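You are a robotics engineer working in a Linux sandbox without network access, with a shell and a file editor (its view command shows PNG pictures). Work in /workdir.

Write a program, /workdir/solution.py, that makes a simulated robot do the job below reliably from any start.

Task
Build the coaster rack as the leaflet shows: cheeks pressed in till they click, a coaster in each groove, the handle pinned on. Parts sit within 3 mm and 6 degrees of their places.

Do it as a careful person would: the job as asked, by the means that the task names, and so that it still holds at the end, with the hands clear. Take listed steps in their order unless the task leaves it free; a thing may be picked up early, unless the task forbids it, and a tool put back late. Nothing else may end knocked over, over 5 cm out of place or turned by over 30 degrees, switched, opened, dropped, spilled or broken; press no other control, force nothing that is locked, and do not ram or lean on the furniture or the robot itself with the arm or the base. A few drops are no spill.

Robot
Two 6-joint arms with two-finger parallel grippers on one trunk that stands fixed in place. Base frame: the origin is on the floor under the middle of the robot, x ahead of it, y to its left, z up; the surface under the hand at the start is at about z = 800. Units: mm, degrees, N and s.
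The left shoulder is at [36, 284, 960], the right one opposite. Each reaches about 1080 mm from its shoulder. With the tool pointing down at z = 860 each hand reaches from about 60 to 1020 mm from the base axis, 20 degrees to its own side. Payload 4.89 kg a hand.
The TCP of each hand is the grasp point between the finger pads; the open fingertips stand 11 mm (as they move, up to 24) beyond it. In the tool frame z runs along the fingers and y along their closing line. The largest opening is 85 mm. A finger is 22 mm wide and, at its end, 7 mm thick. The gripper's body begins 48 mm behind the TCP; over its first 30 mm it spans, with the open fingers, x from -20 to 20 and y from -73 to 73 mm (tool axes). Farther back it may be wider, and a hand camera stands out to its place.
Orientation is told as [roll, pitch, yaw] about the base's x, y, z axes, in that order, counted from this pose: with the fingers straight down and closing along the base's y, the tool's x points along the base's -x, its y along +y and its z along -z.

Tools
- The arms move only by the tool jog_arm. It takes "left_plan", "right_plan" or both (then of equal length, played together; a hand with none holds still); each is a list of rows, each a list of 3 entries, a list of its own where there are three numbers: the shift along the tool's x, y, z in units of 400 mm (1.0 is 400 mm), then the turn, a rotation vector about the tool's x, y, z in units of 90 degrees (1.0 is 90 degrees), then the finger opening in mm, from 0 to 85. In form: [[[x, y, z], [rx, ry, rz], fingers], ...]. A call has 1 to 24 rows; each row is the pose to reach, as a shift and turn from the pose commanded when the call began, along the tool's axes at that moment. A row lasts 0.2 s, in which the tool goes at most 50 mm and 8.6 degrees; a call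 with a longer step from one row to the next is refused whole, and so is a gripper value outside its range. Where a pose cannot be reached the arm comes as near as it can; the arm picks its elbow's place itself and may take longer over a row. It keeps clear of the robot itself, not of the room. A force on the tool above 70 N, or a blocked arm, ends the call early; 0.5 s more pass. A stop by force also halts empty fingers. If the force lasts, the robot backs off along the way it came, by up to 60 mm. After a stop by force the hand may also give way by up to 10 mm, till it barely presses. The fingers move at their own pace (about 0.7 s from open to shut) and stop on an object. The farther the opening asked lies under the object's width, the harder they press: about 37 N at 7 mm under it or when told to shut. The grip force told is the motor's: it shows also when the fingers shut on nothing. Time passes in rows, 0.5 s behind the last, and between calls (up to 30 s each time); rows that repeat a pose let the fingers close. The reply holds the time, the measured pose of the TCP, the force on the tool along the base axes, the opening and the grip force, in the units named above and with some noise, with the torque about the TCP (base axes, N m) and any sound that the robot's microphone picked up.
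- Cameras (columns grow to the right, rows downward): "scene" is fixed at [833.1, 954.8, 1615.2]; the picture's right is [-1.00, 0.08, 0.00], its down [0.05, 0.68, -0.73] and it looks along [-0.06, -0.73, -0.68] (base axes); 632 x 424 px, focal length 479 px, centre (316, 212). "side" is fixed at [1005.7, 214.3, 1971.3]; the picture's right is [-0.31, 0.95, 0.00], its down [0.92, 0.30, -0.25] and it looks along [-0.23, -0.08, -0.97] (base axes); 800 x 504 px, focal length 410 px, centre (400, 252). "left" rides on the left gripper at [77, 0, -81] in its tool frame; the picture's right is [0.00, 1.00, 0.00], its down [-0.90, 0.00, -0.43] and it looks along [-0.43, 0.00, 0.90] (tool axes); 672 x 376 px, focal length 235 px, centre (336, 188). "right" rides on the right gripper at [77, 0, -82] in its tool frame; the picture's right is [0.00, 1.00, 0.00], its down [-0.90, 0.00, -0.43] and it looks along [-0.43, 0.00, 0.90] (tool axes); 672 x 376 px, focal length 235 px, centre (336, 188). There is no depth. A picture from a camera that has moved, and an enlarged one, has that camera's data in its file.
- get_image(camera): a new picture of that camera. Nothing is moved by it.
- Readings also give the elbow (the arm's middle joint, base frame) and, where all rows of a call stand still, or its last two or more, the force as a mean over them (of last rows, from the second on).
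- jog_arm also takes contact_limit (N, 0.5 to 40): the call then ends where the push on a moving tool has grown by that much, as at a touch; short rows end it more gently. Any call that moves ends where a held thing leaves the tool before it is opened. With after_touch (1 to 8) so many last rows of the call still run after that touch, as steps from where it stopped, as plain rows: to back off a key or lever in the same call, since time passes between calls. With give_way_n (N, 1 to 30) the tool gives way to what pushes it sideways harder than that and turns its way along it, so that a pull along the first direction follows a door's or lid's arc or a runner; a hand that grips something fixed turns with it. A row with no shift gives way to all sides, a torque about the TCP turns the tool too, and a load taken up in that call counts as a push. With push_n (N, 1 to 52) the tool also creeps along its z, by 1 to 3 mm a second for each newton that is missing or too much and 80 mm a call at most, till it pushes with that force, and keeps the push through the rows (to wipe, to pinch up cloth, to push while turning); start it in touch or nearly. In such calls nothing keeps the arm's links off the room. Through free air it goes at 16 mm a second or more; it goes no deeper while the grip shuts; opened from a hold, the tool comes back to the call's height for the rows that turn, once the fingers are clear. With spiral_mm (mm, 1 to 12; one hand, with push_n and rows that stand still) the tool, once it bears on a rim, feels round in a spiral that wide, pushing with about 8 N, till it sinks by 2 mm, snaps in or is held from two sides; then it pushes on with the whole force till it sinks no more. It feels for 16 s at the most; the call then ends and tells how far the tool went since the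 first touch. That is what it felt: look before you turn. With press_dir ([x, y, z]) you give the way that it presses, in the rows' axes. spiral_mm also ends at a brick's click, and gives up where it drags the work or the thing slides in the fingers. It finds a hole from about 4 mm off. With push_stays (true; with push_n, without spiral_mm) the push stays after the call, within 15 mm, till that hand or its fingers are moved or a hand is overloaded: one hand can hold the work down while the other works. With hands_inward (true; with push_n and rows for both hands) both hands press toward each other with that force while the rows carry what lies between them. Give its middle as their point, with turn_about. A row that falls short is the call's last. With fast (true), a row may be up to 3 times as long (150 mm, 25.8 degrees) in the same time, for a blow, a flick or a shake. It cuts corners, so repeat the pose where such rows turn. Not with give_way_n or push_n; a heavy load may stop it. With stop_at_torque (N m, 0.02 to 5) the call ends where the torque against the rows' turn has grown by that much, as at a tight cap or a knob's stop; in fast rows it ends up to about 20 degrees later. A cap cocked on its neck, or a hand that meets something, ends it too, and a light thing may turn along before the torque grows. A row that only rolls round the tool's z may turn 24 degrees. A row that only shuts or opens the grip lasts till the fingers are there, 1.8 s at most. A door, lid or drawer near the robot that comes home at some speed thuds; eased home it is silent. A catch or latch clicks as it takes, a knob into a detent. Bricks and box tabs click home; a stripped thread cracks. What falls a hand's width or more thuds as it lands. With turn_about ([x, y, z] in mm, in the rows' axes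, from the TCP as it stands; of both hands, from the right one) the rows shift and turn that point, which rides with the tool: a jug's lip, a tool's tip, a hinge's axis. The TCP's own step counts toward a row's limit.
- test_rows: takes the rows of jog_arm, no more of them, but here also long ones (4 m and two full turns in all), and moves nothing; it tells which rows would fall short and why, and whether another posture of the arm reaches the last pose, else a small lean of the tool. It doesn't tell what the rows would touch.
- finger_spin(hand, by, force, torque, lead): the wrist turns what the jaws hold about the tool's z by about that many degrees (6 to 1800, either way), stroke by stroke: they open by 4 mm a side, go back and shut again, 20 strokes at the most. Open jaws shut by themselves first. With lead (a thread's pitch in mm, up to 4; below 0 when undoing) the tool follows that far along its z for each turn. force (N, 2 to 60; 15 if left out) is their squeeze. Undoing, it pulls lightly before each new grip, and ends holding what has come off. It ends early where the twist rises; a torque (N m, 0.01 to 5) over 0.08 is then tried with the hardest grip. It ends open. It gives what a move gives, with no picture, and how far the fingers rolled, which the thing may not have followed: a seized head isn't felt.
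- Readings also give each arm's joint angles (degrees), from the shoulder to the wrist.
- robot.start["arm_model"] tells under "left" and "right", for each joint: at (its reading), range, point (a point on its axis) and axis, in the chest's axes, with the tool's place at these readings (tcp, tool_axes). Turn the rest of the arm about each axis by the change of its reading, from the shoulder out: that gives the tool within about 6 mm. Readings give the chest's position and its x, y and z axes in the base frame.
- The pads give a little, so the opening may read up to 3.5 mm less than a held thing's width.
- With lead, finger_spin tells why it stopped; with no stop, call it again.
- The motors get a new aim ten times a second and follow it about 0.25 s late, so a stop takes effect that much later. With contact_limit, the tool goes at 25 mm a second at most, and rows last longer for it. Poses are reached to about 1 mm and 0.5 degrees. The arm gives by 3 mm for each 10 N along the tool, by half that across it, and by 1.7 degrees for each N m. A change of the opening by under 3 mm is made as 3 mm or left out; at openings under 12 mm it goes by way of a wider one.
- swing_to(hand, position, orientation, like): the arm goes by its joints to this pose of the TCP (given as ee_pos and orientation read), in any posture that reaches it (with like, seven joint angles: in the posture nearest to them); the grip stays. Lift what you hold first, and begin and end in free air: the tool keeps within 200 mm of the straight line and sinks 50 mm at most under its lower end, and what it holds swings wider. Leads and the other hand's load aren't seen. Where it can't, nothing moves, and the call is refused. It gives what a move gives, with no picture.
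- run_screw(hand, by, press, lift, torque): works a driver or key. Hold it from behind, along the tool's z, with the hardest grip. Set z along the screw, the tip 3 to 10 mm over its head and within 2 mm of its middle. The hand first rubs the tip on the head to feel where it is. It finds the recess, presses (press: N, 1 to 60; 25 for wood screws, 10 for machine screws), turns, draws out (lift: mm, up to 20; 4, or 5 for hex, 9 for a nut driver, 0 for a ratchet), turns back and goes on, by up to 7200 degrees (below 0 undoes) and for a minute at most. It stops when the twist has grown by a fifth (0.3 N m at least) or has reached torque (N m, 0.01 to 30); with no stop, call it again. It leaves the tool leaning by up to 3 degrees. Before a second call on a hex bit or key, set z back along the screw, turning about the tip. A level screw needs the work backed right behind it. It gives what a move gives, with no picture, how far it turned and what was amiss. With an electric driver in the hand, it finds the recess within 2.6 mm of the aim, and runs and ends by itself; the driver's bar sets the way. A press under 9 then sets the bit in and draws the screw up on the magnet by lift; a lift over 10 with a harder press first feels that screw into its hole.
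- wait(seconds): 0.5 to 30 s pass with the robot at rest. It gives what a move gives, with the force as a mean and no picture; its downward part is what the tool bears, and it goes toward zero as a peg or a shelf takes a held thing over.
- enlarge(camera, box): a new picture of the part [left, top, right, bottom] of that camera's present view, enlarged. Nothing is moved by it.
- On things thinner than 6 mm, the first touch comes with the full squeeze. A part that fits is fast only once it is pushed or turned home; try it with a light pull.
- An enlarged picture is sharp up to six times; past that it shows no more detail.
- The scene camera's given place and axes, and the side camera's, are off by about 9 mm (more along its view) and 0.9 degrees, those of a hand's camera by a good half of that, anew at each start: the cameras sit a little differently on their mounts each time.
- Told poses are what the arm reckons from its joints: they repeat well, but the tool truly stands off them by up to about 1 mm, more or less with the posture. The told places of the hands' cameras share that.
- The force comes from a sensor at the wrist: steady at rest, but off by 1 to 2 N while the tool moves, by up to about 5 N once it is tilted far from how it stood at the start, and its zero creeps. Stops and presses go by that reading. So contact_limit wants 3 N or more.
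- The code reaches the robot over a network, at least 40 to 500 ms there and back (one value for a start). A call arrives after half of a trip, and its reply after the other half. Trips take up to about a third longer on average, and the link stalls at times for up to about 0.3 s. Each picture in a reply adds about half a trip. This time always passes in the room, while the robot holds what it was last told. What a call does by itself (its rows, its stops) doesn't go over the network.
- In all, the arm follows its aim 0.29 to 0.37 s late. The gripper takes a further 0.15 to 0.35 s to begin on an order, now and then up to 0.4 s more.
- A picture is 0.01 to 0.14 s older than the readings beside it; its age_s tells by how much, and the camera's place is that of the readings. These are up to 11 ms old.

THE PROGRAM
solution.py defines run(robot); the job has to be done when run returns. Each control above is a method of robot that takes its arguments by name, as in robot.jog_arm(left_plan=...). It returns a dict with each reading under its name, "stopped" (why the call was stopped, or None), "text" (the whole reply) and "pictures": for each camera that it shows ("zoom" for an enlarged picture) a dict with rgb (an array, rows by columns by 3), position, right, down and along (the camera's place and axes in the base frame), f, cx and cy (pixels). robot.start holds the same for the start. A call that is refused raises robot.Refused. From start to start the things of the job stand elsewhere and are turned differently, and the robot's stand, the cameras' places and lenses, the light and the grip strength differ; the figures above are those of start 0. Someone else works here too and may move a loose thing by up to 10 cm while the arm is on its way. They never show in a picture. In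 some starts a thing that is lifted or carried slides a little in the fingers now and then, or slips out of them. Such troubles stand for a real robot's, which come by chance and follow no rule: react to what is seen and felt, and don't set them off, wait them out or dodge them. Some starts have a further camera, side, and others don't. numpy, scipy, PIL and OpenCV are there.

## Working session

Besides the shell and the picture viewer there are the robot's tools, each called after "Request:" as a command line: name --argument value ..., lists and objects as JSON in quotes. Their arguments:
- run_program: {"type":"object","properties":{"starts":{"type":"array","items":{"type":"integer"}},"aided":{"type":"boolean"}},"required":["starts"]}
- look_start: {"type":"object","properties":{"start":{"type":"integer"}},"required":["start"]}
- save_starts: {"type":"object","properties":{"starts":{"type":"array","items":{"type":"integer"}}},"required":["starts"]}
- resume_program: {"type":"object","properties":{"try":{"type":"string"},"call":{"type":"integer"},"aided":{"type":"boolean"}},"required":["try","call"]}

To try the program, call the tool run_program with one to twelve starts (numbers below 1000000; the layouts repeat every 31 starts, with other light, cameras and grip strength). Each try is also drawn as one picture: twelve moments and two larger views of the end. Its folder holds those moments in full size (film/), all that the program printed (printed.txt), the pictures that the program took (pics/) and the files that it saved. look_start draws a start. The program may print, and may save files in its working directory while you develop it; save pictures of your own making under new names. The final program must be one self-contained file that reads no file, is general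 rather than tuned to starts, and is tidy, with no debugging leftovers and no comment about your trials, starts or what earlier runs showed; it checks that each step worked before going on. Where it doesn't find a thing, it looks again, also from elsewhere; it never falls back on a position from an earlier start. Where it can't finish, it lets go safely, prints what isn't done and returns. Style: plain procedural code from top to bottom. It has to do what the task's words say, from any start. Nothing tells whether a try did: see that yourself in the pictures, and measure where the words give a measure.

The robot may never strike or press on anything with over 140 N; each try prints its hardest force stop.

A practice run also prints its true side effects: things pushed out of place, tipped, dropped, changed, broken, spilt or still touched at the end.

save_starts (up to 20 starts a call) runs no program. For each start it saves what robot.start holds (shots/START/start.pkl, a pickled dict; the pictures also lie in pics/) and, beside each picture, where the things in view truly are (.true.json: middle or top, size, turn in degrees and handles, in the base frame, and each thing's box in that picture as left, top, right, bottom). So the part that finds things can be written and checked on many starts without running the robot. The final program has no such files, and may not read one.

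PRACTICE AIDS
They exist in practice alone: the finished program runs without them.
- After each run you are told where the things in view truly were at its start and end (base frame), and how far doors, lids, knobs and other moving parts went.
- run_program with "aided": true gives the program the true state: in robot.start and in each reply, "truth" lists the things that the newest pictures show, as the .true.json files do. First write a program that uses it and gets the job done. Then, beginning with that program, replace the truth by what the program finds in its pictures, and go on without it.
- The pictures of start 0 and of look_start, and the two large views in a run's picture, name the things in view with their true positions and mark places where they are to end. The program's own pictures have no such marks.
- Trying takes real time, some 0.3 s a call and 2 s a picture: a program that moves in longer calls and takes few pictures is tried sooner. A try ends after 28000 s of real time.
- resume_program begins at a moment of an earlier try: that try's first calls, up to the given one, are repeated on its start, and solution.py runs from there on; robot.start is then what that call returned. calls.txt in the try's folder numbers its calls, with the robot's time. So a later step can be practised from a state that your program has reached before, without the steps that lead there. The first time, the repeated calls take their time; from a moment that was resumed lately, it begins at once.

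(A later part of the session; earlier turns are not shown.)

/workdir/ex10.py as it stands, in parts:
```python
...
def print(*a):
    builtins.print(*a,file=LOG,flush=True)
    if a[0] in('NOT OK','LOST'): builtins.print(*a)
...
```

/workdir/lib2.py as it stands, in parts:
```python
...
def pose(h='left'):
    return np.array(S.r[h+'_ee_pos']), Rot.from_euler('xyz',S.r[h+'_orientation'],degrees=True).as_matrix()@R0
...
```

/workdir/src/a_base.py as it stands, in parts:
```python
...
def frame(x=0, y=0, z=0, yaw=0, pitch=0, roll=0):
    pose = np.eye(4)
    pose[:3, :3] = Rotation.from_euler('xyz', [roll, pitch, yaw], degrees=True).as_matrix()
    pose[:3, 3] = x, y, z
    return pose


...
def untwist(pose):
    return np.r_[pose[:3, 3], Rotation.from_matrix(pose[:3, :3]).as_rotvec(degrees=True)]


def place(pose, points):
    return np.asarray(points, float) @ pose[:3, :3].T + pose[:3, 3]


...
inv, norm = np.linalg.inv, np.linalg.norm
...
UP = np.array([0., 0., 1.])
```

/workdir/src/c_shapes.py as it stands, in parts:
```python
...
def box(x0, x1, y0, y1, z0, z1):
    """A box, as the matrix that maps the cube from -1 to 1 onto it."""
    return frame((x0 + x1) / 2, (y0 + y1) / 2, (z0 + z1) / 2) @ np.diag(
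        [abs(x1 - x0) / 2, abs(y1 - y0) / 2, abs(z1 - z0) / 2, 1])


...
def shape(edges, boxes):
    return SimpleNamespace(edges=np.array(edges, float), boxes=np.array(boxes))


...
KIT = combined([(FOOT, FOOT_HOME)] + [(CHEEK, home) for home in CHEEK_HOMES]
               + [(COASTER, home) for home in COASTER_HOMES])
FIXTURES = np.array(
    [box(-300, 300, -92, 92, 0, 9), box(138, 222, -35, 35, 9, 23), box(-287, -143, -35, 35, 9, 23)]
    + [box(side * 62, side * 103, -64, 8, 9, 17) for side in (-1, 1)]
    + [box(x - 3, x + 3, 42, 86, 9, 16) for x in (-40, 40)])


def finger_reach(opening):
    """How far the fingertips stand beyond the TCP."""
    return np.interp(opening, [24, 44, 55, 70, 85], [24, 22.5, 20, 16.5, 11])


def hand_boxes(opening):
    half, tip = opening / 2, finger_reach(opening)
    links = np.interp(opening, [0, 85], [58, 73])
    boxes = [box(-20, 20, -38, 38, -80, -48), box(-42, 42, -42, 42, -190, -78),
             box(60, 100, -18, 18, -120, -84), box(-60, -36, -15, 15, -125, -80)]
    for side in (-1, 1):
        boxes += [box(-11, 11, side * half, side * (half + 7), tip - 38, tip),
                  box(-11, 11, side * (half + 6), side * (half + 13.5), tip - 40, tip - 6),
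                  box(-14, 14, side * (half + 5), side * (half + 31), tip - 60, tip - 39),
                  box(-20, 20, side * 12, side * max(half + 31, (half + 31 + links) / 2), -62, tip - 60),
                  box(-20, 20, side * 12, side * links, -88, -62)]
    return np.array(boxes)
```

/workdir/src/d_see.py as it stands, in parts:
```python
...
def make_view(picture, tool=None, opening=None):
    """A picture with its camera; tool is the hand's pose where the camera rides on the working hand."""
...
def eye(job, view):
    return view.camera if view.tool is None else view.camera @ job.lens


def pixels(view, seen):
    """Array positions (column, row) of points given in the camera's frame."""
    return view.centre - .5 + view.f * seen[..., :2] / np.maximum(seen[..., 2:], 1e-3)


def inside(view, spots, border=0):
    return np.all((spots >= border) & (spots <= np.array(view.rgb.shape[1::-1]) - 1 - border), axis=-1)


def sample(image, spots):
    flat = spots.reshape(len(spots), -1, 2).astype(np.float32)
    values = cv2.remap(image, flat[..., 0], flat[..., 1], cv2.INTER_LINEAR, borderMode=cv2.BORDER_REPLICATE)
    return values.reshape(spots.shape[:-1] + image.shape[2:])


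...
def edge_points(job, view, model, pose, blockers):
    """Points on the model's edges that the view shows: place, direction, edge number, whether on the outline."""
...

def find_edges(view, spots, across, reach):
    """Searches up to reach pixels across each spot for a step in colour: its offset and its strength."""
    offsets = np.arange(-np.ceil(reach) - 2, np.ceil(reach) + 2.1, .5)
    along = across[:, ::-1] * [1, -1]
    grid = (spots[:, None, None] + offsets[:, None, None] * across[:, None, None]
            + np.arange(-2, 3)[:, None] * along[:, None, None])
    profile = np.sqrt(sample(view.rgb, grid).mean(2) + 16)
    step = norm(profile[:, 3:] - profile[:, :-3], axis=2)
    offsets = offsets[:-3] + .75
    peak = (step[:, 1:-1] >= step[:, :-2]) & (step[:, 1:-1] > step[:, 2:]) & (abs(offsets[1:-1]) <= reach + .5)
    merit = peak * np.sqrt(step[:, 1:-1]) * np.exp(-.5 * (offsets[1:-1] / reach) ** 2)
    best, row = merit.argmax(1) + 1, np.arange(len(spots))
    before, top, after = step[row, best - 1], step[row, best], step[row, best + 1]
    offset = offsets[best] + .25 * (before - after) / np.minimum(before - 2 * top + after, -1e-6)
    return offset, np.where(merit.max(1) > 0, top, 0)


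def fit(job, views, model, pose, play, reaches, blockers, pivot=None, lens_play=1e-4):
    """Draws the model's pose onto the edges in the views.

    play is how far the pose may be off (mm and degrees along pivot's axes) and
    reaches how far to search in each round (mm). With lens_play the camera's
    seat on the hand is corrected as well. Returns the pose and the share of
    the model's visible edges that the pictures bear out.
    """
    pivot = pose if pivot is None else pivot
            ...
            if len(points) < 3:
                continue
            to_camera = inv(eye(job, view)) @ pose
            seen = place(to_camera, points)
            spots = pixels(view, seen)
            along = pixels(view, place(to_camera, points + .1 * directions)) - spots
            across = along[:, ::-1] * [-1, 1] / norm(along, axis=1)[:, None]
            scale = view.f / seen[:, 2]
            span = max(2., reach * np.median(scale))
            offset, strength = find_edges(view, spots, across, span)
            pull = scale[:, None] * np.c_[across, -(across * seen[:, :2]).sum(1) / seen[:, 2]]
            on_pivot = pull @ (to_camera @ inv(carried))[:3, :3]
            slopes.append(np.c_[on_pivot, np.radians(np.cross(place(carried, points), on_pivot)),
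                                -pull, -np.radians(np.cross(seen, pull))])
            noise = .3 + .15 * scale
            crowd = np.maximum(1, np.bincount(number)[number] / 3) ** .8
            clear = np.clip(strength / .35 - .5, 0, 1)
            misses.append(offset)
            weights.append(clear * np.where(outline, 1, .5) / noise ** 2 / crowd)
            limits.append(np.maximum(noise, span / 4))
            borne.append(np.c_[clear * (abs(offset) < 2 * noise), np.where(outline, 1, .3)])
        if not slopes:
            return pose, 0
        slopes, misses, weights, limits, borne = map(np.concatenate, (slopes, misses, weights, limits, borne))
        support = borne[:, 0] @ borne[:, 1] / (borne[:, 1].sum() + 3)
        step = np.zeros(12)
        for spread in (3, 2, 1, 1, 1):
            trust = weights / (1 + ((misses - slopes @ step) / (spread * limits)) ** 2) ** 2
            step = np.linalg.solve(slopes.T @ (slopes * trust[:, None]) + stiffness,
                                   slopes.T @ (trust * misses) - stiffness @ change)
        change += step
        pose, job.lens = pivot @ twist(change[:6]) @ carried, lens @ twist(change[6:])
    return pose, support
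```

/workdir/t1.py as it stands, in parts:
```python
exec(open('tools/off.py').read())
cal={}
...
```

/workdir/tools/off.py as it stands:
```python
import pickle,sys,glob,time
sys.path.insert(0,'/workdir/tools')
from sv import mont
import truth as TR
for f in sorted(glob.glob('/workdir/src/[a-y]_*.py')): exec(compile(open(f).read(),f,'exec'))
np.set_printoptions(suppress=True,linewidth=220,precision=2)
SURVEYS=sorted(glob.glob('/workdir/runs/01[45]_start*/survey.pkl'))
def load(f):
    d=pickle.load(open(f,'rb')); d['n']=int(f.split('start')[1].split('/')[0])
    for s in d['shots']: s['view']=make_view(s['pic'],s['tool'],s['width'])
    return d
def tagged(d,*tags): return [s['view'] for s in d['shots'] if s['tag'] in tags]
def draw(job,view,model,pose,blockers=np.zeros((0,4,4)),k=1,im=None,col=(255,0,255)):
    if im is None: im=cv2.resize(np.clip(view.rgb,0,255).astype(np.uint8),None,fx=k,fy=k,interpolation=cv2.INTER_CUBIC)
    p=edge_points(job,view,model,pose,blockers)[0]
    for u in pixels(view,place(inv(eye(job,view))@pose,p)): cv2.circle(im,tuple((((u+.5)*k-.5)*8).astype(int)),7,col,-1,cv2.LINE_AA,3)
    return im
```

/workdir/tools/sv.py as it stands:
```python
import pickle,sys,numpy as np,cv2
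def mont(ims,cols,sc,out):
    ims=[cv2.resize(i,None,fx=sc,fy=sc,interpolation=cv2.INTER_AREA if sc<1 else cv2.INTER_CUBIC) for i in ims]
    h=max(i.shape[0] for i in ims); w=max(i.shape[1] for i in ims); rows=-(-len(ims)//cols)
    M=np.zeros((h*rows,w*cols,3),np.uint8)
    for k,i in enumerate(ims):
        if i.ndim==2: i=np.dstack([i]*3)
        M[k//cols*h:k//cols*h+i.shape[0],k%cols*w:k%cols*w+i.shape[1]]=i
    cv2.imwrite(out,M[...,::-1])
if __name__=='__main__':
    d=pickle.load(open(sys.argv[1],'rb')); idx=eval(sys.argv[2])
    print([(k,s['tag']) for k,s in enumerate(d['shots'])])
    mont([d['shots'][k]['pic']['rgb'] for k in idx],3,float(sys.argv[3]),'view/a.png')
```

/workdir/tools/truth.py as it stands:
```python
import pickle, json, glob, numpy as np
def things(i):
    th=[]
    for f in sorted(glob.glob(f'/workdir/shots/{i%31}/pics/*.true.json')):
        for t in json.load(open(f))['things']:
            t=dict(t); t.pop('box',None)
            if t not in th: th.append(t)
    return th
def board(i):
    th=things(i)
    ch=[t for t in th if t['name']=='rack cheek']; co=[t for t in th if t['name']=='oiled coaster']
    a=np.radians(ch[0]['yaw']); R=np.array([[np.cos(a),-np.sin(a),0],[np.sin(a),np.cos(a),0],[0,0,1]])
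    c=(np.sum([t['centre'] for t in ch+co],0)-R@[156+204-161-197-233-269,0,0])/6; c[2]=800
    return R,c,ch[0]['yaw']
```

```bash
cd /workdir && python3 - <<'E'
import re
s=open('src/c_shapes.py').read()
old=s[s.index('FIXTURES = np.array('):s.index('def finger_reach')]
new='''FIXTURES = np.array(
    [box(-300, 300, -92, 92, 0, 9), box(138, 222, -27, 27, 9, 23), box(-286, -143, -30, 30, 9, 23)]
    + [box(side * 62, side * 104, -65, 9, 9, 17) for side in (-1, 1)]
    + [box(x - 4, x + 4, 40, 87, 9, 16) for x in (-50, 50)]
    + [box(x - 5, x + 5, y - 11, y + 11, 9, 13) for x, y in ((254, 40), (278, -40))])


'''
open('src/c_shapes.py','w').write(s.replace(old,new))
E
cat > t2.py <<'E'
exec(open('tools/off.py').read())
for f in SURVEYS[:3]:
    d=load(f); K=d['K']; job=SimpleNamespace(lens=np.eye(4))
    print(d['n'],[len(edge_points(job,v,KIT,K,K@FIXTURES)[0]) for v in tagged(d,'over','cal')])
    for r in ((10,),(10,8),(10,8,6)):
        job.lens=np.eye(4)
        P,s=fit(job,tagged(d,'over','cal'),KIT,K,[10,10,10,.03,.03,2],r,K@FIXTURES,lens_play=np.array([5,5,5,.7,.7,.7]))
        print(untwist(inv(K)@P),untwist(job.lens),s)
E
python3 t2.py
```

```text
32 [255, 246, 127, 148, 171, 348]
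[ 1.12  0.29 -0.51  0.1   0.02 -0.56] [-2.06 -5.94 -2.73 -0.34 -0.03  0.25] 0.1412748423431071
[ 0.98  0.72 -1.31  0.03 -0.03 -0.32] [-1.78 -3.73 -4.06  0.35  0.04 -0.47] 0.2825357188800955
[ 0.51  0.84 -0.79  0.02  0.07 -0.04] [-1.54 -1.25 -7.8   0.57  0.05 -0.85] 0.4328690764688879
34 [229, 246, 128, 147, 313, 350]
[-1.99 -1.73 -2.04  0.05  0.22  0.06] [ 7.38 -2.16  4.17  0.56 -0.38 -0.54] 0.13272580371413376
[-1.3  -0.73 -0.35  0.02 -0.01 -0.04] [ 4.34 -2.06  7.69  0.61  0.31 -0.23] 0.4781501477029645
[-1.3  -0.73 -0.13  0.01 -0.01 -0.03] [ 4.26 -1.95  7.52  0.6   0.32 -0.21] 0.8290868153055632
36 [231, 246, 127, 148, 171, 348]
[-0.74  3.5   8.23  0.07 -0.07  0.01] [-10.02   3.27  -4.06  -0.6    1.2    0.47] 0.1762236665174293
[-0.74  3.5   8.23  0.07 -0.07  0.01] [-10.02   3.27  -4.06  -0.6    1.2    0.47] 0
[-0.74  3.5   8.23  0.07 -0.07  0.01] [-10.02   3.27  -4.06  -0.6    1.2    0.47] 0
```

```bash
cd /workdir && cat > t2.py <<'E'
exec(open('tools/off.py').read())
ims=[]
for f in [SURVEYS[i] for i in (0,1,4)]:
    d=load(f); v=tagged(d,'over'); ims+=[v[0].rgb.astype(np.uint8),v[2].rgb.astype(np.uint8)]
mont(ims,2,1,'view/a.png')
E
python3 t2.py
```

```text
(no output)
```

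View /workdir/view/a.png

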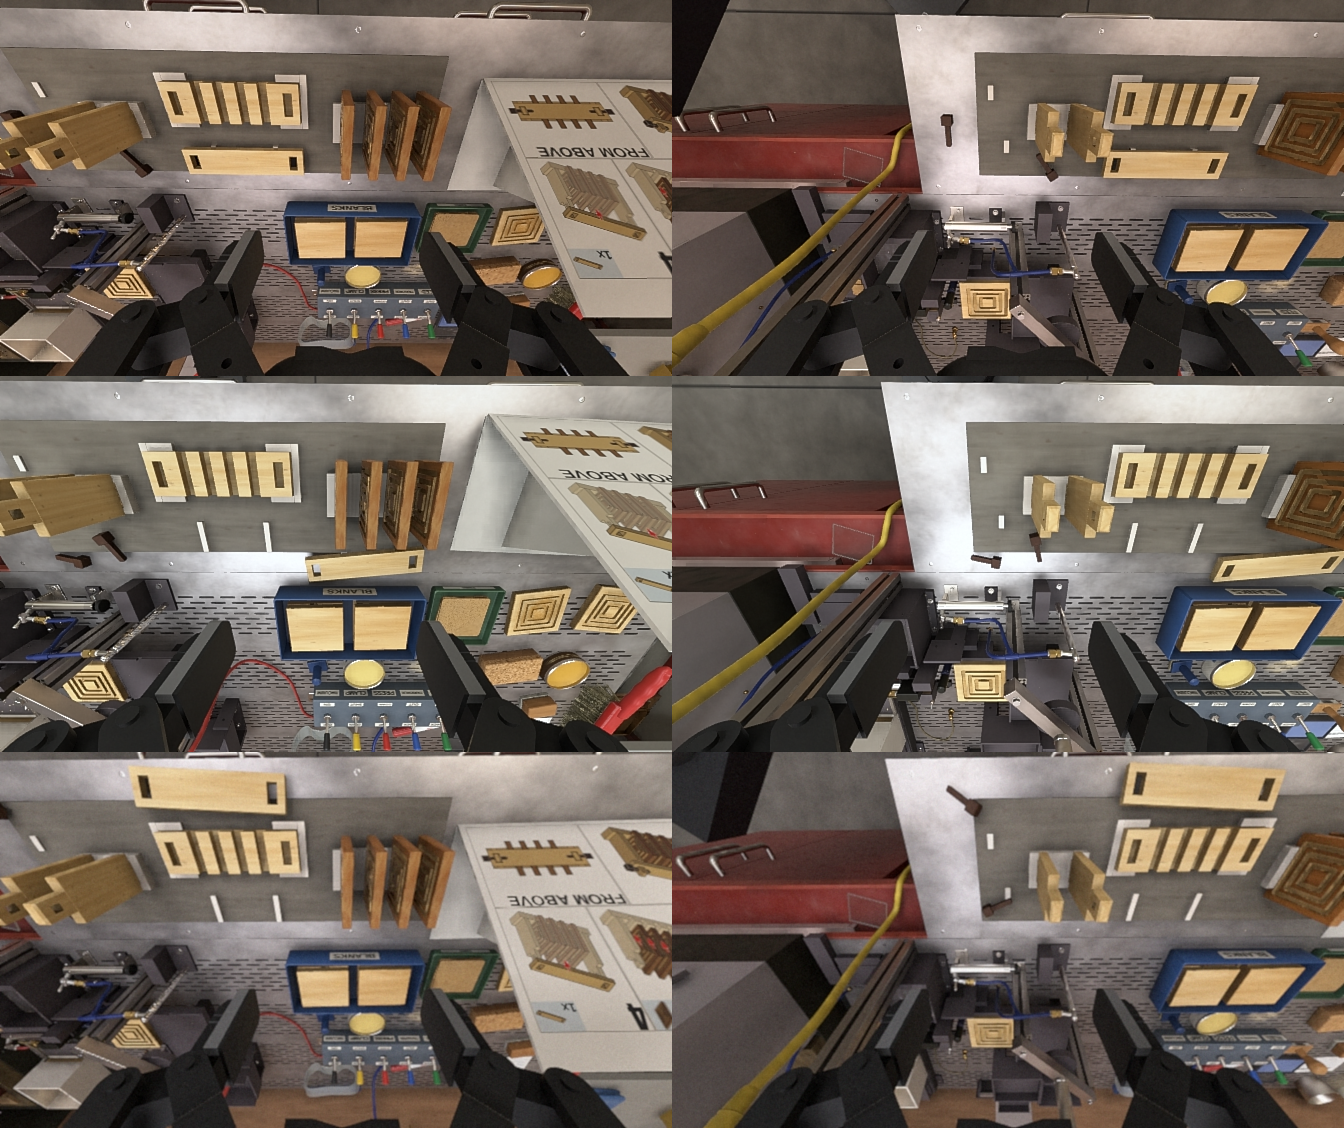

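```bash
cd /workdir && python3 - <<'E'
s=open('src/c_shapes.py').read()
s=s.replace('''    boxes = [box(-20, 20, -38, 38, -80, -48), box(-42, 42, -42, 42, -190, -78),
             box(60, 100, -18, 18, -120, -84), box(-60, -36, -15, 15, -125, -80)]
''','''    boxes = [box(-20, 20, -38, 38, -80, -48)]
''')
s+='''

WRIST = np.array([box(-42, 42, -42, 42, -190, -78), box(40, 100, -18, 18, -120, -76), box(-60, -36, -15, 15, -125, -80)])
'''
open('src/c_shapes.py','w').write(s)
s=open('src/d_see.py').read()
old=s[s.index('def find_edges'):s.index('def fit(')]
new='''def colour_steps(view, spots, across, reach):
    """The strength of the step in colour at each half pixel across each spot, and those offsets."""
    offsets = np.arange(-np.ceil(reach) - 2, np.ceil(reach) + 2.1, .5)
    along = across[:, ::-1] * [1, -1]
    grid = (spots[:, None, None] + offsets[:, None, None] * across[:, None, None]
            + np.arange(-2, 3)[:, None] * along[:, None, None])
    profile = np.sqrt(sample(view.rgb, grid).mean(2) + 16)
    return norm(profile[:, 3:] - profile[:, :-3], axis=2), offsets[:-3] + .75


def best_slide(view, spots, across, reach):
    """The slide of all spots together that brings the most of them onto edges."""
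    steps, offsets = colour_steps(view, spots, across, 1.5 * reach)
    line = np.linspace(-reach, reach, 2 * min(int(reach), 20) + 1)
    slides = np.array(list(itertools.product(line, line)))
    columns = np.round(2 * (across @ slides.T - offsets[0])).astype(int)
    votes = np.take_along_axis(cv2.GaussianBlur(np.minimum(steps, 1.5), (0, 1), max(1.5, reach / 10)), columns, 1).mean(0)
    return slides[np.argmax(votes * (1 - .1 * (norm(slides, axis=1) / reach) ** 2))]


def find_edges(view, spots, across, reach):
    """Searches up to reach pixels across each spot for an edge: its offset and its strength."""
    steps, offsets = colour_steps(view, spots, across, reach)
    peak = (steps[:, 1:-1] >= steps[:, :-2]) & (steps[:, 1:-1] > steps[:, 2:]) & (abs(offsets[1:-1]) <= reach + .5)
    merit = peak * np.sqrt(steps[:, 1:-1]) * np.exp(-.5 * (offsets[1:-1] / reach) ** 2)
    best, row = merit.argmax(1) + 1, np.arange(len(spots))
    before, top, after = steps[row, best - 1], steps[row, best], steps[row, best + 1]
    offset = offsets[best] + .25 * (before - after) / np.minimum(before - 2 * top + after, -1e-6)
    return offset, np.where(merit.max(1) > 0, top, 0)


'''
s=s.replace(old,new)
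s=s.replace('''            span = max(2., reach * np.median(scale))
            offset, strength = find_edges(view, spots, across, span)
''','''            span, slide = max(2., reach * np.median(scale)), np.zeros(2)
            if reach > 5:
                span, slide = max(2., span / 4), best_slide(view, spots, across, span)
            offset, strength = find_edges(view, spots + slide, across, span)
            offset += across @ slide
''')
s=s.replace("for spread in (3, 2, 1, 1, 1):","for spread in (20, 6, 3, 2, 1, 1):")
open('src/d_see.py','w').write(s)
E
cat > t2.py <<'E'
exec(open('tools/off.py').read())
cal={}; rng=np.random.default_rng(0)
for f in SURVEYS:
    d=load(f); K=d['K']; out=[]
    for k,tags in enumerate((('over','cal'),('over','cal'),('over','cal','cal2'))):
        job=SimpleNamespace(lens=np.eye(4)); t=time.time()
        K0=K@frame(*rng.normal(0,[6,6,2,1.2])) if k==0 else K
        P,s=fit(job,tagged(d,*tags),KIT,K0,[10,10,10,.03,.03,2],(24,10,4,3,2,1.5,1),K@FIXTURES,lens_play=np.array([5,5,5,.7,.7,.7]))
        out+=[untwist(inv(K)@P)[[0,1,2,5]],round(s,2)]
    print(d['n'],*out,untwist(job.lens),round(time.time()-t,1)); cal[d['n']]=(P,job.lens)
pickle.dump(cal,open('cal.pkl','wb'))
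E
python3 t2.py
```

```text
32 [ 0.51  0.83 -0.65  0.03] 0.72 [ 0.54  0.73 -0.72  0.05] 0.81 [ 0.52  0.72 -0.66  0.05] 0.96 [ -5.07   1.7  -10.42   0.9    0.67  -0.65] 0.4
34 [-1.31 -0.69  0.02 -0.01] 0.93 [-1.32 -0.69  0.04 -0.01] 0.92 [-1.29 -0.72 -0.1   0.  ] 0.93 [ 4.07 -1.79  7.55  0.62  0.35 -0.22] 0.4
36 [-0.58 -0.35 -0.08  0.03] 0.93 [-0.58 -0.35 -0.08  0.03] 0.93 [-0.64 -0.31 -0.09  0.04] 0.94 [-6.49 -1.18 -1.2  -0.42 -0.06 -0.15] 0.4
31 [ 1.24 -0.28 -0.64 -0.02] 0.91 [ 1.24 -0.28 -0.64 -0.02] 0.91 [ 1.23 -0.22 -0.95 -0.03] 0.94 [ 2.32 -0.8   3.56 -0.16  0.1   0.07] 0.4
33 [ 0.62  0.61 -0.55 -0.02] 0.9 [ 0.62  0.61 -0.55 -0.02] 0.89 [ 0.62  0.66 -0.65 -0.02] 0.93 [-1.27 -2.46 -5.32 -0.21 -0.39  0.24] 0.4
35 [  0.15   0.63 -22.83  -3.18] 0.52 [-0.   -0.22 -1.07  0.  ] 0.94 [-0.01 -0.19 -1.06  0.01] 0.95 [-0.53  1.26  3.31 -0.05  0.07 -0.95] 0.4
39 [ 2.15  0.38 -0.5  -0.13] 0.89 [ 2.15  0.38 -0.51 -0.13] 0.89 [ 2.07  0.46 -0.43 -0.1 ] 0.92 [ 5.    1.78 -6.95  0.02 -0.26  0.09] 0.4
42 [ 0.92  0.41 -0.59 -0.08] 0.91 [ 0.92  0.41 -0.58 -0.08] 0.91 [ 0.91  0.47 -0.04 -0.05] 0.93 [-3.49 -4.13 -0.99 -0.04 -0.12 -0.03] 0.4
44 [ 1.01 -0.87 -1.09 -0.05] 0.94 [ 1.01 -0.87 -1.09 -0.05] 0.94 [ 1.11 -0.82 -1.23 -0.05] 0.96 [ 7.95 -4.15  2.06 -0.3  -0.21  0.  ] 0.4
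46 [ 1.23 -0.75  0.58  0.08] 0.89 [ 1.23 -0.75  0.58  0.08] 0.89 [ 1.22 -0.73  0.07  0.07] 0.92 [-4.4   4.23  0.85 -0.08 -0.38 -0.56] 0.4
49 [-0.54 -1.57 -0.14  0.07] 0.91 [-0.54 -1.57 -0.15  0.07] 0.91 [-0.55 -1.56 -0.39  0.06] 0.93 [ 0.53 -1.59  2.22  0.28 -0.21 -0.27] 0.4
51 [-0.9  -0.78  1.78  1.33] 0.67 [-0.3   0.61 -0.86  0.01] 0.93 [-0.29  0.68 -0.88  0.01] 0.94 [ 0.31  4.45  4.62  0.38  0.23 -0.3 ] 0.4
52 [  6.07  -2.49 -18.63   0.33] 0.67 [-0.25  1.22 -0.5   0.02] 0.91 [-0.26  1.23 -0.6   0.02] 0.93 [-2.15 -3.62 -9.77 -0.03  0.24  0.08] 0.4
55 [ -0.69  -0.41 -13.8   -1.26] 0.62 [-1.23 -0.39 -0.47 -0.04] 0.86 [-1.29 -0.38 -0.86 -0.05] 0.89 [ 1.73  2.64  5.67  0.2  -0.26 -0.37] 0.4
61 [ 0.62 -1.32  1.48 -0.08] 0.54 [-0.22 -1.25  1.45 -0.05] 0.57 [-0.04 -1.28 -0.03 -0.04] 0.95 [ 1.29 -0.63 10.4   0.12 -0.37  0.36] 0.4
```

```bash
cd /workdir && cat > t3.py <<'E'
exec(open('tools/off.py').read())
cal=pickle.load(open('cal.pkl','rb')); rng=np.random.default_rng(0)
def feat(c):
    l=np.log(c+8.); return np.stack([l[...,0]-l[...,1],l[...,1]-l[...,2],l.mean(-1)],-1)
def vol(model,pose,n=400,m=.6):
    b=model.boxes[0]; return place(pose@b,rng.uniform(-m,m,(n,3)))
def pct(x): return ' '.join('%5.2f/%5.2f/%5.2f'%tuple(np.percentile(x[:,k],[10,50,90])) for k in range(3))
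for f in SURVEYS:
    d=load(f); job=SimpleNamespace(); K,job.lens=cal[d['n']]
    vs=tagged(d,'over','cal')
    def col(v,p):
        u=pixels(v,place(inv(eye(job,v)),p)); k=inside(v,u,1)&(u[:,1]<205 if v.tool is not None else True); return sample(v.rgb,u[k]) if k.any() else np.zeros((0,3))
    board=place(K,np.c_[rng.uniform(-120,120,300),rng.uniform(-88,-72,300),np.full(300,9)])
    w=np.median(feat(np.concatenate([col(v,board) for v in vs[:3]])),0)
    pins=[t for t in TR.things(d['n']) if t['name']=='tusk pin']
    pp=np.concatenate([np.array(t['centre'])+rng.uniform(-1,1,(20,3)) for t in pins])
    print(d['n'],'board',w)
    if d['n'] in (32,34,36,33,52):
      for name,p,views in (('foot',vol(FOOT,K@FOOT_HOME),vs[:3]),('cheek',vol(CHEEK,K@CHEEK_HOMES[0]),vs[:3]),('coaster',vol(COASTER,K@COASTER_HOMES[0]),vs[:3]),('pin',pp,vs[2:3])):
        print('   %8s'%name,pct(np.concatenate([feat(col(v,p)) for v in views])-w))
E
python3 t3.py
```

```text
32 board [0.11 0.13 4.54]
       foot  0.06/ 0.09/ 0.17  0.18/ 0.22/ 0.37 -0.32/ 0.50/ 0.66
      cheek  0.14/ 0.18/ 0.19  0.30/ 0.35/ 0.39 -0.20/-0.06/ 0.00
    coaster  0.18/ 0.25/ 0.36  0.31/ 0.39/ 0.54 -0.62/-0.32/ 0.18
        pin  0.15/ 0.18/ 0.19  0.00/ 0.02/ 0.02 -0.47/-0.40/-0.32
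34 board [0.04 0.09 4.74]
       foot  0.06/ 0.09/ 0.17  0.18/ 0.22/ 0.36 -0.36/ 0.45/ 0.57
      cheek  0.15/ 0.16/ 0.18  0.30/ 0.35/ 0.37 -0.20/-0.13/-0.09
    coaster  0.18/ 0.27/ 0.36  0.32/ 0.39/ 0.51 -0.77/-0.43/ 0.06
        pin  0.16/ 0.18/ 0.20 -0.01/ 0.00/ 0.01 -0.45/-0.39/-0.29
36 board [0.05 0.15 4.78]
       foot  0.07/ 0.09/ 0.16  0.18/ 0.23/ 0.36 -0.44/ 0.43/ 0.54
      cheek  0.13/ 0.17/ 0.19  0.28/ 0.35/ 0.39 -0.34/-0.12/ 0.02
    coaster  0.17/ 0.25/ 0.33  0.32/ 0.37/ 0.50 -0.72/-0.47/ 0.04
        pin  0.16/ 0.18/ 0.19 -0.01/ 0.01/ 0.04 -0.53/-0.50/-0.46
31 board [0.07 0.12 4.48]
33 board [0.12 0.23 4.63]
       foot  0.01/ 0.04/ 0.10  0.05/ 0.08/ 0.16 -0.19/ 0.54/ 0.67
      cheek  0.08/ 0.11/ 0.13  0.13/ 0.21/ 0.25 -0.26/-0.11/ 0.02
    coaster  0.13/ 0.21/ 0.29  0.17/ 0.23/ 0.33 -0.54/-0.26/ 0.18
        pin  0.12/ 0.15/ 0.16 -0.16/-0.14/-0.10 -0.42/-0.38/-0.35
35 board [0.1  0.18 4.47]
39 board [0.08 0.12 4.74]
42 board [0.06 0.1  4.7 ]
44 board [0.1  0.18 4.63]
46 board [0.08 0.18 4.74]
49 board [0.04 0.07 4.77]
51 board [0.11 0.13 4.66]
52 board [0.11 0.18 4.68]
       foot  0.04/ 0.09/ 0.17  0.17/ 0.22/ 0.36 -0.38/ 0.40/ 0.58
      cheek  0.14/ 0.17/ 0.19  0.30/ 0.35/ 0.39 -0.25/-0.15/-0.08
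    coaster  0.18/ 0.26/ 0.36  0.32/ 0.39/ 0.54 -0.66/-0.37/ 0.07
        pin  0.17/ 0.18/ 0.20  0.01/ 0.03/ 0.06 -0.53/-0.40/-0.27
55 board [0.07 0.14 4.86]
61 board [0.11 0.19 4.85]
```

```bash
cd /workdir && cat > t3.py <<'E'
exec(open('tools/off.py').read())
def tints(rgb):
    l=np.log(cv2.GaussianBlur(rgb,(0,0),.8)+8.); f=np.stack([l[...,0]-l[...,1],l[...,1]-l[...,2],l.mean(-1)],-1)
    s=f[::4,::4].reshape(-1,3); s=s[s[:,2]>4]; w=np.array([.05,.05])
    for r in (.25,.15,.1,.1): w=np.median(s[norm(s[:,:2]-w,axis=1)<r,:2],0)
    return f-np.r_[w,np.median(s[:,2])],w
ramp=lambda x,a,b: np.clip((x-a)/(b-a),0,1)
ims=[]
for f in [SURVEYS[i] for i in (0,1,4)]:
    d=load(f)
    for v in (make_view(d['start']['pictures']['scene']),tagged(d,'over')[1]):
        F,w=tints(v.rgb); a,b,l=F.transpose(2,0,1); print(w)
        im=np.dstack([ramp(a,0,.5),ramp(b,0,.6),ramp(l,-1,1)*0])
        ims+=[(im*255).astype(np.uint8)]
mont(ims,2,1,'view/a.png')
cal=pickle.load(open('cal.pkl','rb')); rng=np.random.default_rng(0)
def vol(model,pose,n=400,m=.6):
    b=model.boxes[0]; return place(pose@b,rng.uniform(-m,m,(n,3)))
def pct(x): return ' '.join('%5.2f/%5.2f/%5.2f'%tuple(np.percentile(x[:,k],[5,50,95])) for k in range(3))
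S={}
for f in SURVEYS:
    d=load(f); job=SimpleNamespace(); K,job.lens=cal[d['n']]
    pins=[t for t in TR.things(d['n']) if t['name']=='tusk pin']
    pp=np.concatenate([np.array(t['centre'])+rng.uniform(-1,1,(20,3)) for t in pins])
    board=place(K,np.c_[rng.uniform(-280,280,300),rng.uniform(-88,-72,300),np.full(300,9)])
    table=place(K,np.c_[rng.uniform(-280,380,300),rng.uniform(-130,-100,300),np.full(300,0)])
    for k,v in enumerate(tagged(d,'over','over2')):
        F,w=tints(v.rgb)
        for name,p in (('board',board),('table',table),('foot',vol(FOOT,K@FOOT_HOME)),('cheek',vol(CHEEK,K@CHEEK_HOMES[0])),('coaster',vol(COASTER,K@COASTER_HOMES[0])),('pin',pp)):
            if name=='pin' and k<4: continue
            u=pixels(v,place(inv(eye(job,v)),p)); m=inside(v,u,1)
            if m.sum()>10: S.setdefault((name,k%2),[]).append(np.median(sample(F,u[m]),0))
for k in sorted(S): print('%14s'%str(k),pct(np.array(S[k])))
E
python3 t3.py
```

```text
[0.06 0.1 ]
[0.1  0.07]
[0.05 0.05]
[0.03 0.04]
[0.06 0.04]
[0.06 0.04]
  ('board', 0)  0.00/ 0.01/ 0.02  0.04/ 0.05/ 0.06 -0.08/-0.02/ 0.11
  ('board', 1)  0.01/ 0.01/ 0.02  0.04/ 0.05/ 0.07 -0.20/-0.12/ 0.03
  ('cheek', 0)  0.14/ 0.18/ 0.20  0.34/ 0.41/ 0.43 -0.35/-0.16/-0.01
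  ('cheek', 1)  0.14/ 0.17/ 0.19  0.33/ 0.39/ 0.43 -0.42/-0.25/-0.17
('coaster', 0)  0.24/ 0.26/ 0.29  0.40/ 0.45/ 0.47 -0.55/-0.37/ 0.01
('coaster', 1)  0.26/ 0.28/ 0.31  0.41/ 0.44/ 0.49 -0.71/-0.32/ 0.01
   ('foot', 0)  0.04/ 0.10/ 0.11  0.24/ 0.28/ 0.30  0.28/ 0.39/ 0.52
   ('foot', 1)  0.07/ 0.11/ 0.12  0.27/ 0.29/ 0.31  0.17/ 0.31/ 0.46
    ('pin', 0)  0.13/ 0.17/ 0.21  0.04/ 0.07/ 0.12 -0.51/-0.34/-0.26
    ('pin', 1)  0.18/ 0.20/ 0.23  0.07/ 0.09/ 0.12 -0.62/-0.47/-0.41
  ('table', 0) -0.04/-0.02/-0.01 -0.05/-0.03/ 0.00  0.15/ 0.56/ 0.75
  ('table', 1) -0.03/-0.01/-0.01 -0.05/-0.02/-0.01  0.26/ 0.49/ 0.67
```

View /workdir/view/a.png

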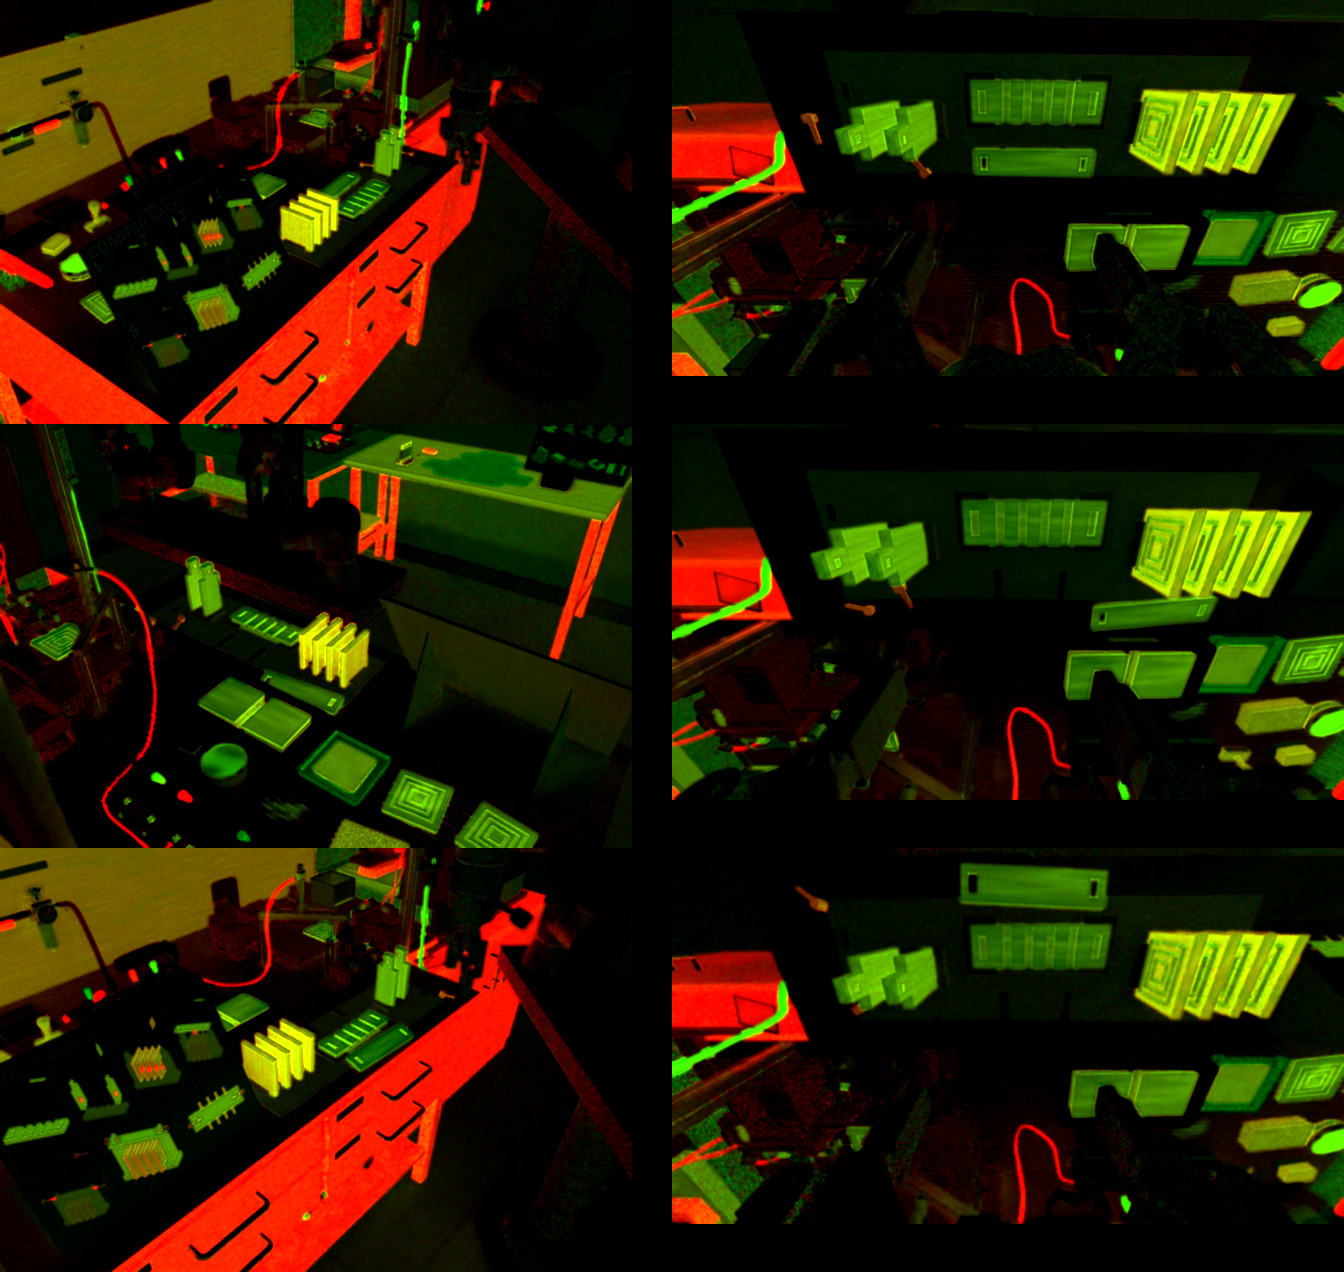

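```bash
cd /workdir && cat > src/e_sweep.py <<'E'


def ramp(value, zero, one):
    return np.clip((value - zero) / (one - zero), 0, 1)


GREY, PINE, OILED, WALNUT = range(4)


def tints(view):
    """How much each pixel looks like bare bench or board, pine, oiled wood and the pins' dark wood."""
    light = np.log(cv2.GaussianBlur(view.rgb, (0, 0), .7) + 8)
    hues = -np.diff(light, axis=2)
    lit, white = hues[light.mean(2) > 4][::5], np.array([.05, .05])
    for spread in (.25, .15, .1, .1):
        near = lit[norm(lit - white, axis=1) < spread]
        white = np.median(near, axis=0) if len(near) else white
    red, yellow = (hues - white).transpose(2, 0, 1)
    wood = ramp(yellow, .1, .22) * ramp(red - yellow, .02, -.06)
    return np.dstack([ramp(np.hypot(red, yellow), .2, .1), wood * ramp(red, .27, .2), wood * ramp(red, .17, .24),
                      ramp(red - .6 * abs(yellow), .04, .11) * ramp(red, .45, .33)]).astype(np.float32)


CORNERS = np.array(list(itertools.product((-1, 1), repeat=3)))


def open_ground(job, view, boxes):
    """The pixels that none of the boxes covers."""
    mask = np.ones(view.rgb.shape[:2], np.float32)
    if view.tool is not None:
        boxes = np.concatenate([boxes, view.tool @ hand_boxes(view.opening)])
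    for cube in inv(eye(job, view)) @ boxes:
        corners = place(cube, CORNERS)
        if corners[:, 2].min() > 1:
            cv2.fillConvexPoly(mask, cv2.convexHull(pixels(view, corners).round().astype(np.int32)), 0)
    return mask


def marks_at(tint, weight, xs, ys, zs):
    """Marks (x, y, z, tint, weight) on a grid that share one weight."""
    points = np.array(list(itertools.product(xs, ys, zs)), float)
    return np.c_[points, np.full(len(points), tint), np.full(len(points), weight / len(points))]


def sweep(job, views, marks, centre, half, cell, yaws, blockers=np.zeros((0, 4, 4)), count=1, apart=30):
    """The best poses, with their scores, of a pattern of coloured marks that is slid and turned around centre."""
    rim = int(norm(marks[:, :2], axis=1).max() / cell) + 2
    size = np.array(half) // cell
    grid = np.dstack(np.meshgrid(*[np.arange(-n - rim, n + rim + 1) * cell for n in size], [0]))
    grid = grid.reshape(grid.shape[0], -1, 3)
    pictures = [np.dstack([2 * tints(view) - 1, np.ones(view.rgb.shape[:2], np.float32)])
                * open_ground(job, view, blockers)[..., None] for view in views]
    layers = {}
    for z in set(marks[:, 2]):
        total = 0
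        for view, picture in zip(views, pictures):
            spots = pixels(view, place(inv(eye(job, view)) @ centre, grid + UP * z))
            total = total + sample(picture, spots) * inside(view, spots)[..., None]
        layers[z] = np.ascontiguousarray((total[..., :4] / np.maximum(total[..., 4:], 1)).transpose(2, 0, 1))
    scores = np.zeros((len(yaws), 2 * size[1] + 1, 2 * size[0] + 1), np.float32)
    for score, yaw in zip(scores, yaws):
        cells = np.round(place(frame(yaw=yaw), marks[:, :3])[:, :2] / cell).astype(int) + rim
        for (i, j), (z, tint, weight) in zip(cells, marks[:, 2:]):
            score += np.float32(weight) * layers[z][int(tint), j:j + score.shape[0], i:i + score.shape[1]]
    best, turn, found = scores.max(0), scores.argmax(0), []
    for _ in range(count):
        j, i = np.unravel_index(best.argmax(), best.shape)
        found.append((centre @ frame(*(np.array([i, j]) - size) * cell, 0, yaws[turn[j, i]]), float(best[j, i])))
        cv2.circle(best, (int(i), int(j)), apart // cell, -9, -1)
    return found


KIT_MARKS = np.concatenate([
    marks_at(PINE, .25, range(-90, 91, 20), (-50, -28, -6), (25,)),
    marks_at(PINE, .2, (156, 204), (-20, 0, 20), (45, 75, 105)),
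    marks_at(OILED, .25, (-161, -197, -233, -269), (-40, 0, 40), (45, 75, 105)),
    marks_at(GREY, .15, range(-100, 101, 20), (-68, 14), (20,)),
    marks_at(GREY, .1, (-108, 108), (-50, -28, -6), (20,)),
    marks_at(GREY, .05, range(-280, 281, 40), (-85,), (9,))])
HANDLE_MARKS = np.concatenate([
    marks_at(PINE, .7, range(-90, 91, 10), (-15, -5, 5, 15), (20,)),
    marks_at(PINE, -.15, range(-90, 91, 10), (-32, 32), (20,)),
    marks_at(PINE, -.15, (-104, 104), (-15, -5, 5, 15), (20,))])
PIN_MARKS = np.concatenate([
    marks_at(WALNUT, .35, (-5, 0, 5), (-6, -2, 2, 6), (13,)),
    marks_at(WALNUT, .35, range(10, 39, 3), (-1.5, 1.5), (13,)),
    marks_at(WALNUT, -.15, range(15, 44, 4), (-9, 9), (13,)),
    marks_at(WALNUT, -.075, (-6, 0, 6), (-15, 15), (13,)),
    marks_at(WALNUT, -.075, (-15, 52), (-5, 0, 5), (13,))])
E
cat > t4.py <<'E'
exec(open('tools/off.py').read())
job=SimpleNamespace(lens=np.eye(4))
for i in range(31):
    st=pickle.load(open(f'shots/{i}/start.pkl','rb')); R,c,yaw=TR.board(i); K=frame(*c,yaw); t=time.time(); out=[]
    for names in (['scene'],list(st['pictures'])):
        views=[make_view(st['pictures'][n]) for n in names if n in('scene','side')]
        r=sweep(job,views,KIT_MARKS,frame(550,100,800),(550,800),8,range(-180,180,5),count=2,apart=100)
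        out+=[untwist(inv(K)@r[0][0])[[0,1,5]].round(),round(r[0][1],2),round(r[1][1],2)]
    print(i,len(views),*out,round(time.time()-t,1))
E
python3 t4.py
```

```text
0 2 [-7.  4. -0.] 0.74 0.3 [ 4.  4. -0.] 0.65 0.07 0.5
1 2 [ 2.  4. -0.] 0.78 0.42 [-15. -12.  -0.] 0.55 0.11 0.4
2 2 [-0. 11. -0.] 0.72 0.29 [-0. -0. -0.] 0.52 0.16 0.4
3 2 [29.  3.  0.] 0.64 0.29 [21.  3.  0.] 0.59 0.29 0.4
4 2 [ 42. -13.  -0.] 0.64 0.27 [ -4. -13.  -0.] 0.49 0.13 0.4
5 2 [17.  1.  0.] 0.87 0.32 [9. 1. 0.] 0.74 0.11 0.4
6 2 [-7. -0. -0.] 0.65 0.24 [-7. -0. -0.] 0.62 0.14 0.4
7 2 [-17.   5.  -0.] 0.64 0.17 [ 11. -12.  -0.] 0.31 0.11 0.4
8 2 [-35.  25.   0.] 0.28 0.24 [-3.  1.  0.] 0.41 0.29 0.4
9 2 [-31.  28.  -5.] 0.55 0.14 [-2. 11. -0.] 0.58 0.14 0.4
10 2 [17. 17.  0.] 0.8 0.33 [1. 1. 0.] 0.71 0.24 0.4
11 2 [33. -7.  0.] 0.64 0.26 [-7. -7.  0.] 0.54 0.26 0.4
12 2 [-18.  16.  -0.] 0.75 0.32 [-1. 10.  5.] 0.39 0.19 0.4
13 2 [-19. -24.  -0.] 0.77 0.3 [ 3. -1. -0.] 0.57 0.14 0.4
14 2 [-53. -40.  -0.] 0.74 0.19 [-8. -6. -0.] 0.38 0.14 0.4
15 2 [-13.  -1.  -0.] 0.76 0.29 [-13.  -1.  -0.] 0.7 0.1 0.4
16 2 [-19.  -1.  -0.] 0.74 0.33 [ 4. -1. -0.] 0.67 0.14 0.4
17 2 [ 14. -40.  -0.] 0.76 0.2 [ 14. -29.  -0.] 0.43 0.11 0.4
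18 2 [ 15. -13.   0.] 0.78 0.33 [  7. -13.   0.] 0.7 0.09 0.4
19 2 [-13.  -1.  -0.] 0.66 0.3 [ 4.  4. -0.] 0.62 0.16 0.4
20 2 [7. 9. 0.] 0.81 0.3 [7. 1. 0.] 0.65 0.13 0.4
21 2 [-23.   9.   0.] 0.63 0.3 [-7.  9.  0.] 0.65 0.3 0.4
22 2 [  4. -12.  -0.] 0.67 0.33 [ -7. -12.  -0.] 0.63 0.21 0.4
23 2 [ 2. 16. -0.] 0.78 0.27 [ 2.  4. -0.] 0.61 0.12 0.4
24 2 [-15.  -7.   0.] 0.58 0.33 [9. 1. 0.] 0.61 0.25 0.4
25 2 [-75.  38.  -0.] 0.55 0.24 [-1. 10. -0.] 0.45 0.22 0.4
26 2 [  3. -13.  -0.] 0.55 0.25 [-2. -7. -0.] 0.51 0.1 0.4
27 2 [-2.  4. -0.] 0.85 0.24 [-2.  4. -0.] 0.64 0.17 0.4
28 2 [21. -6. -0.] 0.81 0.3 [15. -0. -0.] 0.56 0.08 0.4
29 2 [27. 33. -0.] 0.81 0.39 [-12.  -7.  -0.] 0.53 0.14 0.4
30 2 [  7. -15.   0.] 0.65 0.3 [-1. -7.  0.] 0.75 0.26 0.4
```

```bash
cd /workdir && cat > t4.py <<'E'
exec(open('tools/off.py').read())
rng=np.random.default_rng(1); cal=pickle.load(open('cal.pkl','rb'))
for f in SURVEYS:
    d=load(f); K=cal[d['n']][0]; job=SimpleNamespace(lens=np.eye(4)); t=time.time()
    K0=K@frame(*rng.normal(0,[30,30,0,4])); K0[2,3]=800
    v=tagged(d,'over')
    (K1,s1),=sweep(job,v[1:2],KIT_MARKS,K0,(150,150),3,range(-16,17,2))
    K2,s2=fit(job,v[1:2],KIT,K1,[15,15,15,.03,.03,3],(12,8,6,4,3,2),K1@FIXTURES,lens_play=np.array([1,1,1,.7,.7,.7]))
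    job.lens=np.eye(4)
    K3,s3=fit(job,tagged(d,'over','cal'),KIT,K1,[15,15,4,.03,.03,2],(15,10,8,6,4,3,2),K1@FIXTURES,lens_play=np.array([5,5,5,.7,.7,.7]))
    K4,s4=fit(job,tagged(d,'over','cal','cal2'),KIT,K3,[10,10,10,.03,.03,2],(6,4,3,2,1.5,1),K3@FIXTURES,lens_play=np.array([5,5,5,.7,.7,.7]))
    e=lambda P:untwist(inv(K)@P)[[0,1,2,5]].round(1)
    print(d['n'],e(K1),round(s1,2),e(K2),round(s2,2),e(K3),round(s3,2),e(K4),round(s4,2),round(time.time()-t,1))
E
python3 t4.py
```

```text
32 [ 8.7  6.7  0.7 -1.2] 0.9 [10.1  7.8 -8.6 -0.8] 0.66 [ 0.  -0.  -0.2 -0. ] 0.95 [ 0. -0. -0. -0.] 0.95 0.5
34 [3.5 3.4 0.1 0.3] 0.96 [-4.2 -2.3  4.6 -0.4] 0.53 [-7.5  7.5 34.1 -0. ] 0.75 [-7.6  7.5 34.6 -0. ] 0.72 0.6
36 [-9.8  2.   0.1  0.2] 0.96 [-6.7  0.4 -0.7 -0. ] 0.92 [ 0. -0.  0. -0.] 0.92 [-0.  0.  0.  0.] 0.94 0.5
31 [-1.1 -4.   0.9 -1.6] 0.93 [ 1.3 -1.7  3.6 -0.1] 0.93 [-0.  -0.   0.3  0. ] 0.92 [ 0.  0.  0. -0.] 0.94 0.5
33 [-4.6  3.3  0.7  1. ] 0.89 [-2.8 -1.6 -3.2  0.6] 0.65 [ 0.  -0.1  0.1 -0. ] 0.9 [ 0.  0.  0. -0.] 0.92 0.5
35 [ 0.  -5.3  1.1 -2. ] 0.96 [ 0.1 -2.1  2.3 -0.9] 0.93 [ 0. -0. -0. -0.] 0.94 [ 0. -0. -0. -0.] 0.95 0.5
39 [4.4 0.8 0.4 0.3] 0.89 [14.6  2.6 -6.1  0.4] 0.69 [ 0.1 -0.1 -0.  -0. ] 0.89 [0. 0. 0. 0.] 0.91 0.5
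42 [-8.8  4.7  0.  -0.4] 0.96 [-4.5  3.1  0.7  0.1] 0.92 [ 0.  -0.1 -0.5 -0. ] 0.91 [ 0.  0. -0. -0.] 0.93 0.5
44 [9.4 2.2 1.2 0.7] 0.93 [7.2 2.2 3.6 0.1] 0.9 [-0.1 -0.   0.1  0. ] 0.95 [ 0.   0.  -0.1 -0. ] 0.96 0.5
46 [-9.8 -4.4 -0.1  0.4] 0.89 [-5.8 -5.  -1.2 -0.3] 0.92 [ 0.  -0.   0.5  0. ] 0.89 [-0.  0. -0.  0.] 0.92 0.5
49 [0.9 4.1 0.4 0.2] 0.98 [-0.5  0.   2.7 -0.1] 0.9 [ 0.  -0.   0.2  0. ] 0.91 [ 0. -0. -0. -0.] 0.93 0.5
51 [-3.1 -0.1  0.9 -0. ] 0.94 [ 0.6 -5.2  2.3 -0.4] 0.92 [-0.  -0.1  0.  -0. ] 0.93 [0. 0. 0. 0.] 0.94 0.5
52 [ 1.5  3.6  0.6 -1.3] 0.88 [13.2 -3.  -6.2 -0.1] 0.57 [ 1.8 -1.7 -7.8 -0. ] 0.82 [ 0. -0. -0. -0.] 0.9 0.5
55 [-1.1 -1.3  0.9 -0.3] 0.92 [ 0.3  3.5  3.8 -0.5] 0.61 [ 0.  -0.   0.4  0. ] 0.86 [-0.  0. -0.  0.] 0.89 0.5
61 [-2.7 -5.9  0.   0.7] 0.96 [-11.3  -5.9   9.1   0.3] 0.73 [-0.1  0.   1.6 -0. ] 0.57 [ 0. -0.  0. -0.] 0.95 0.5
```

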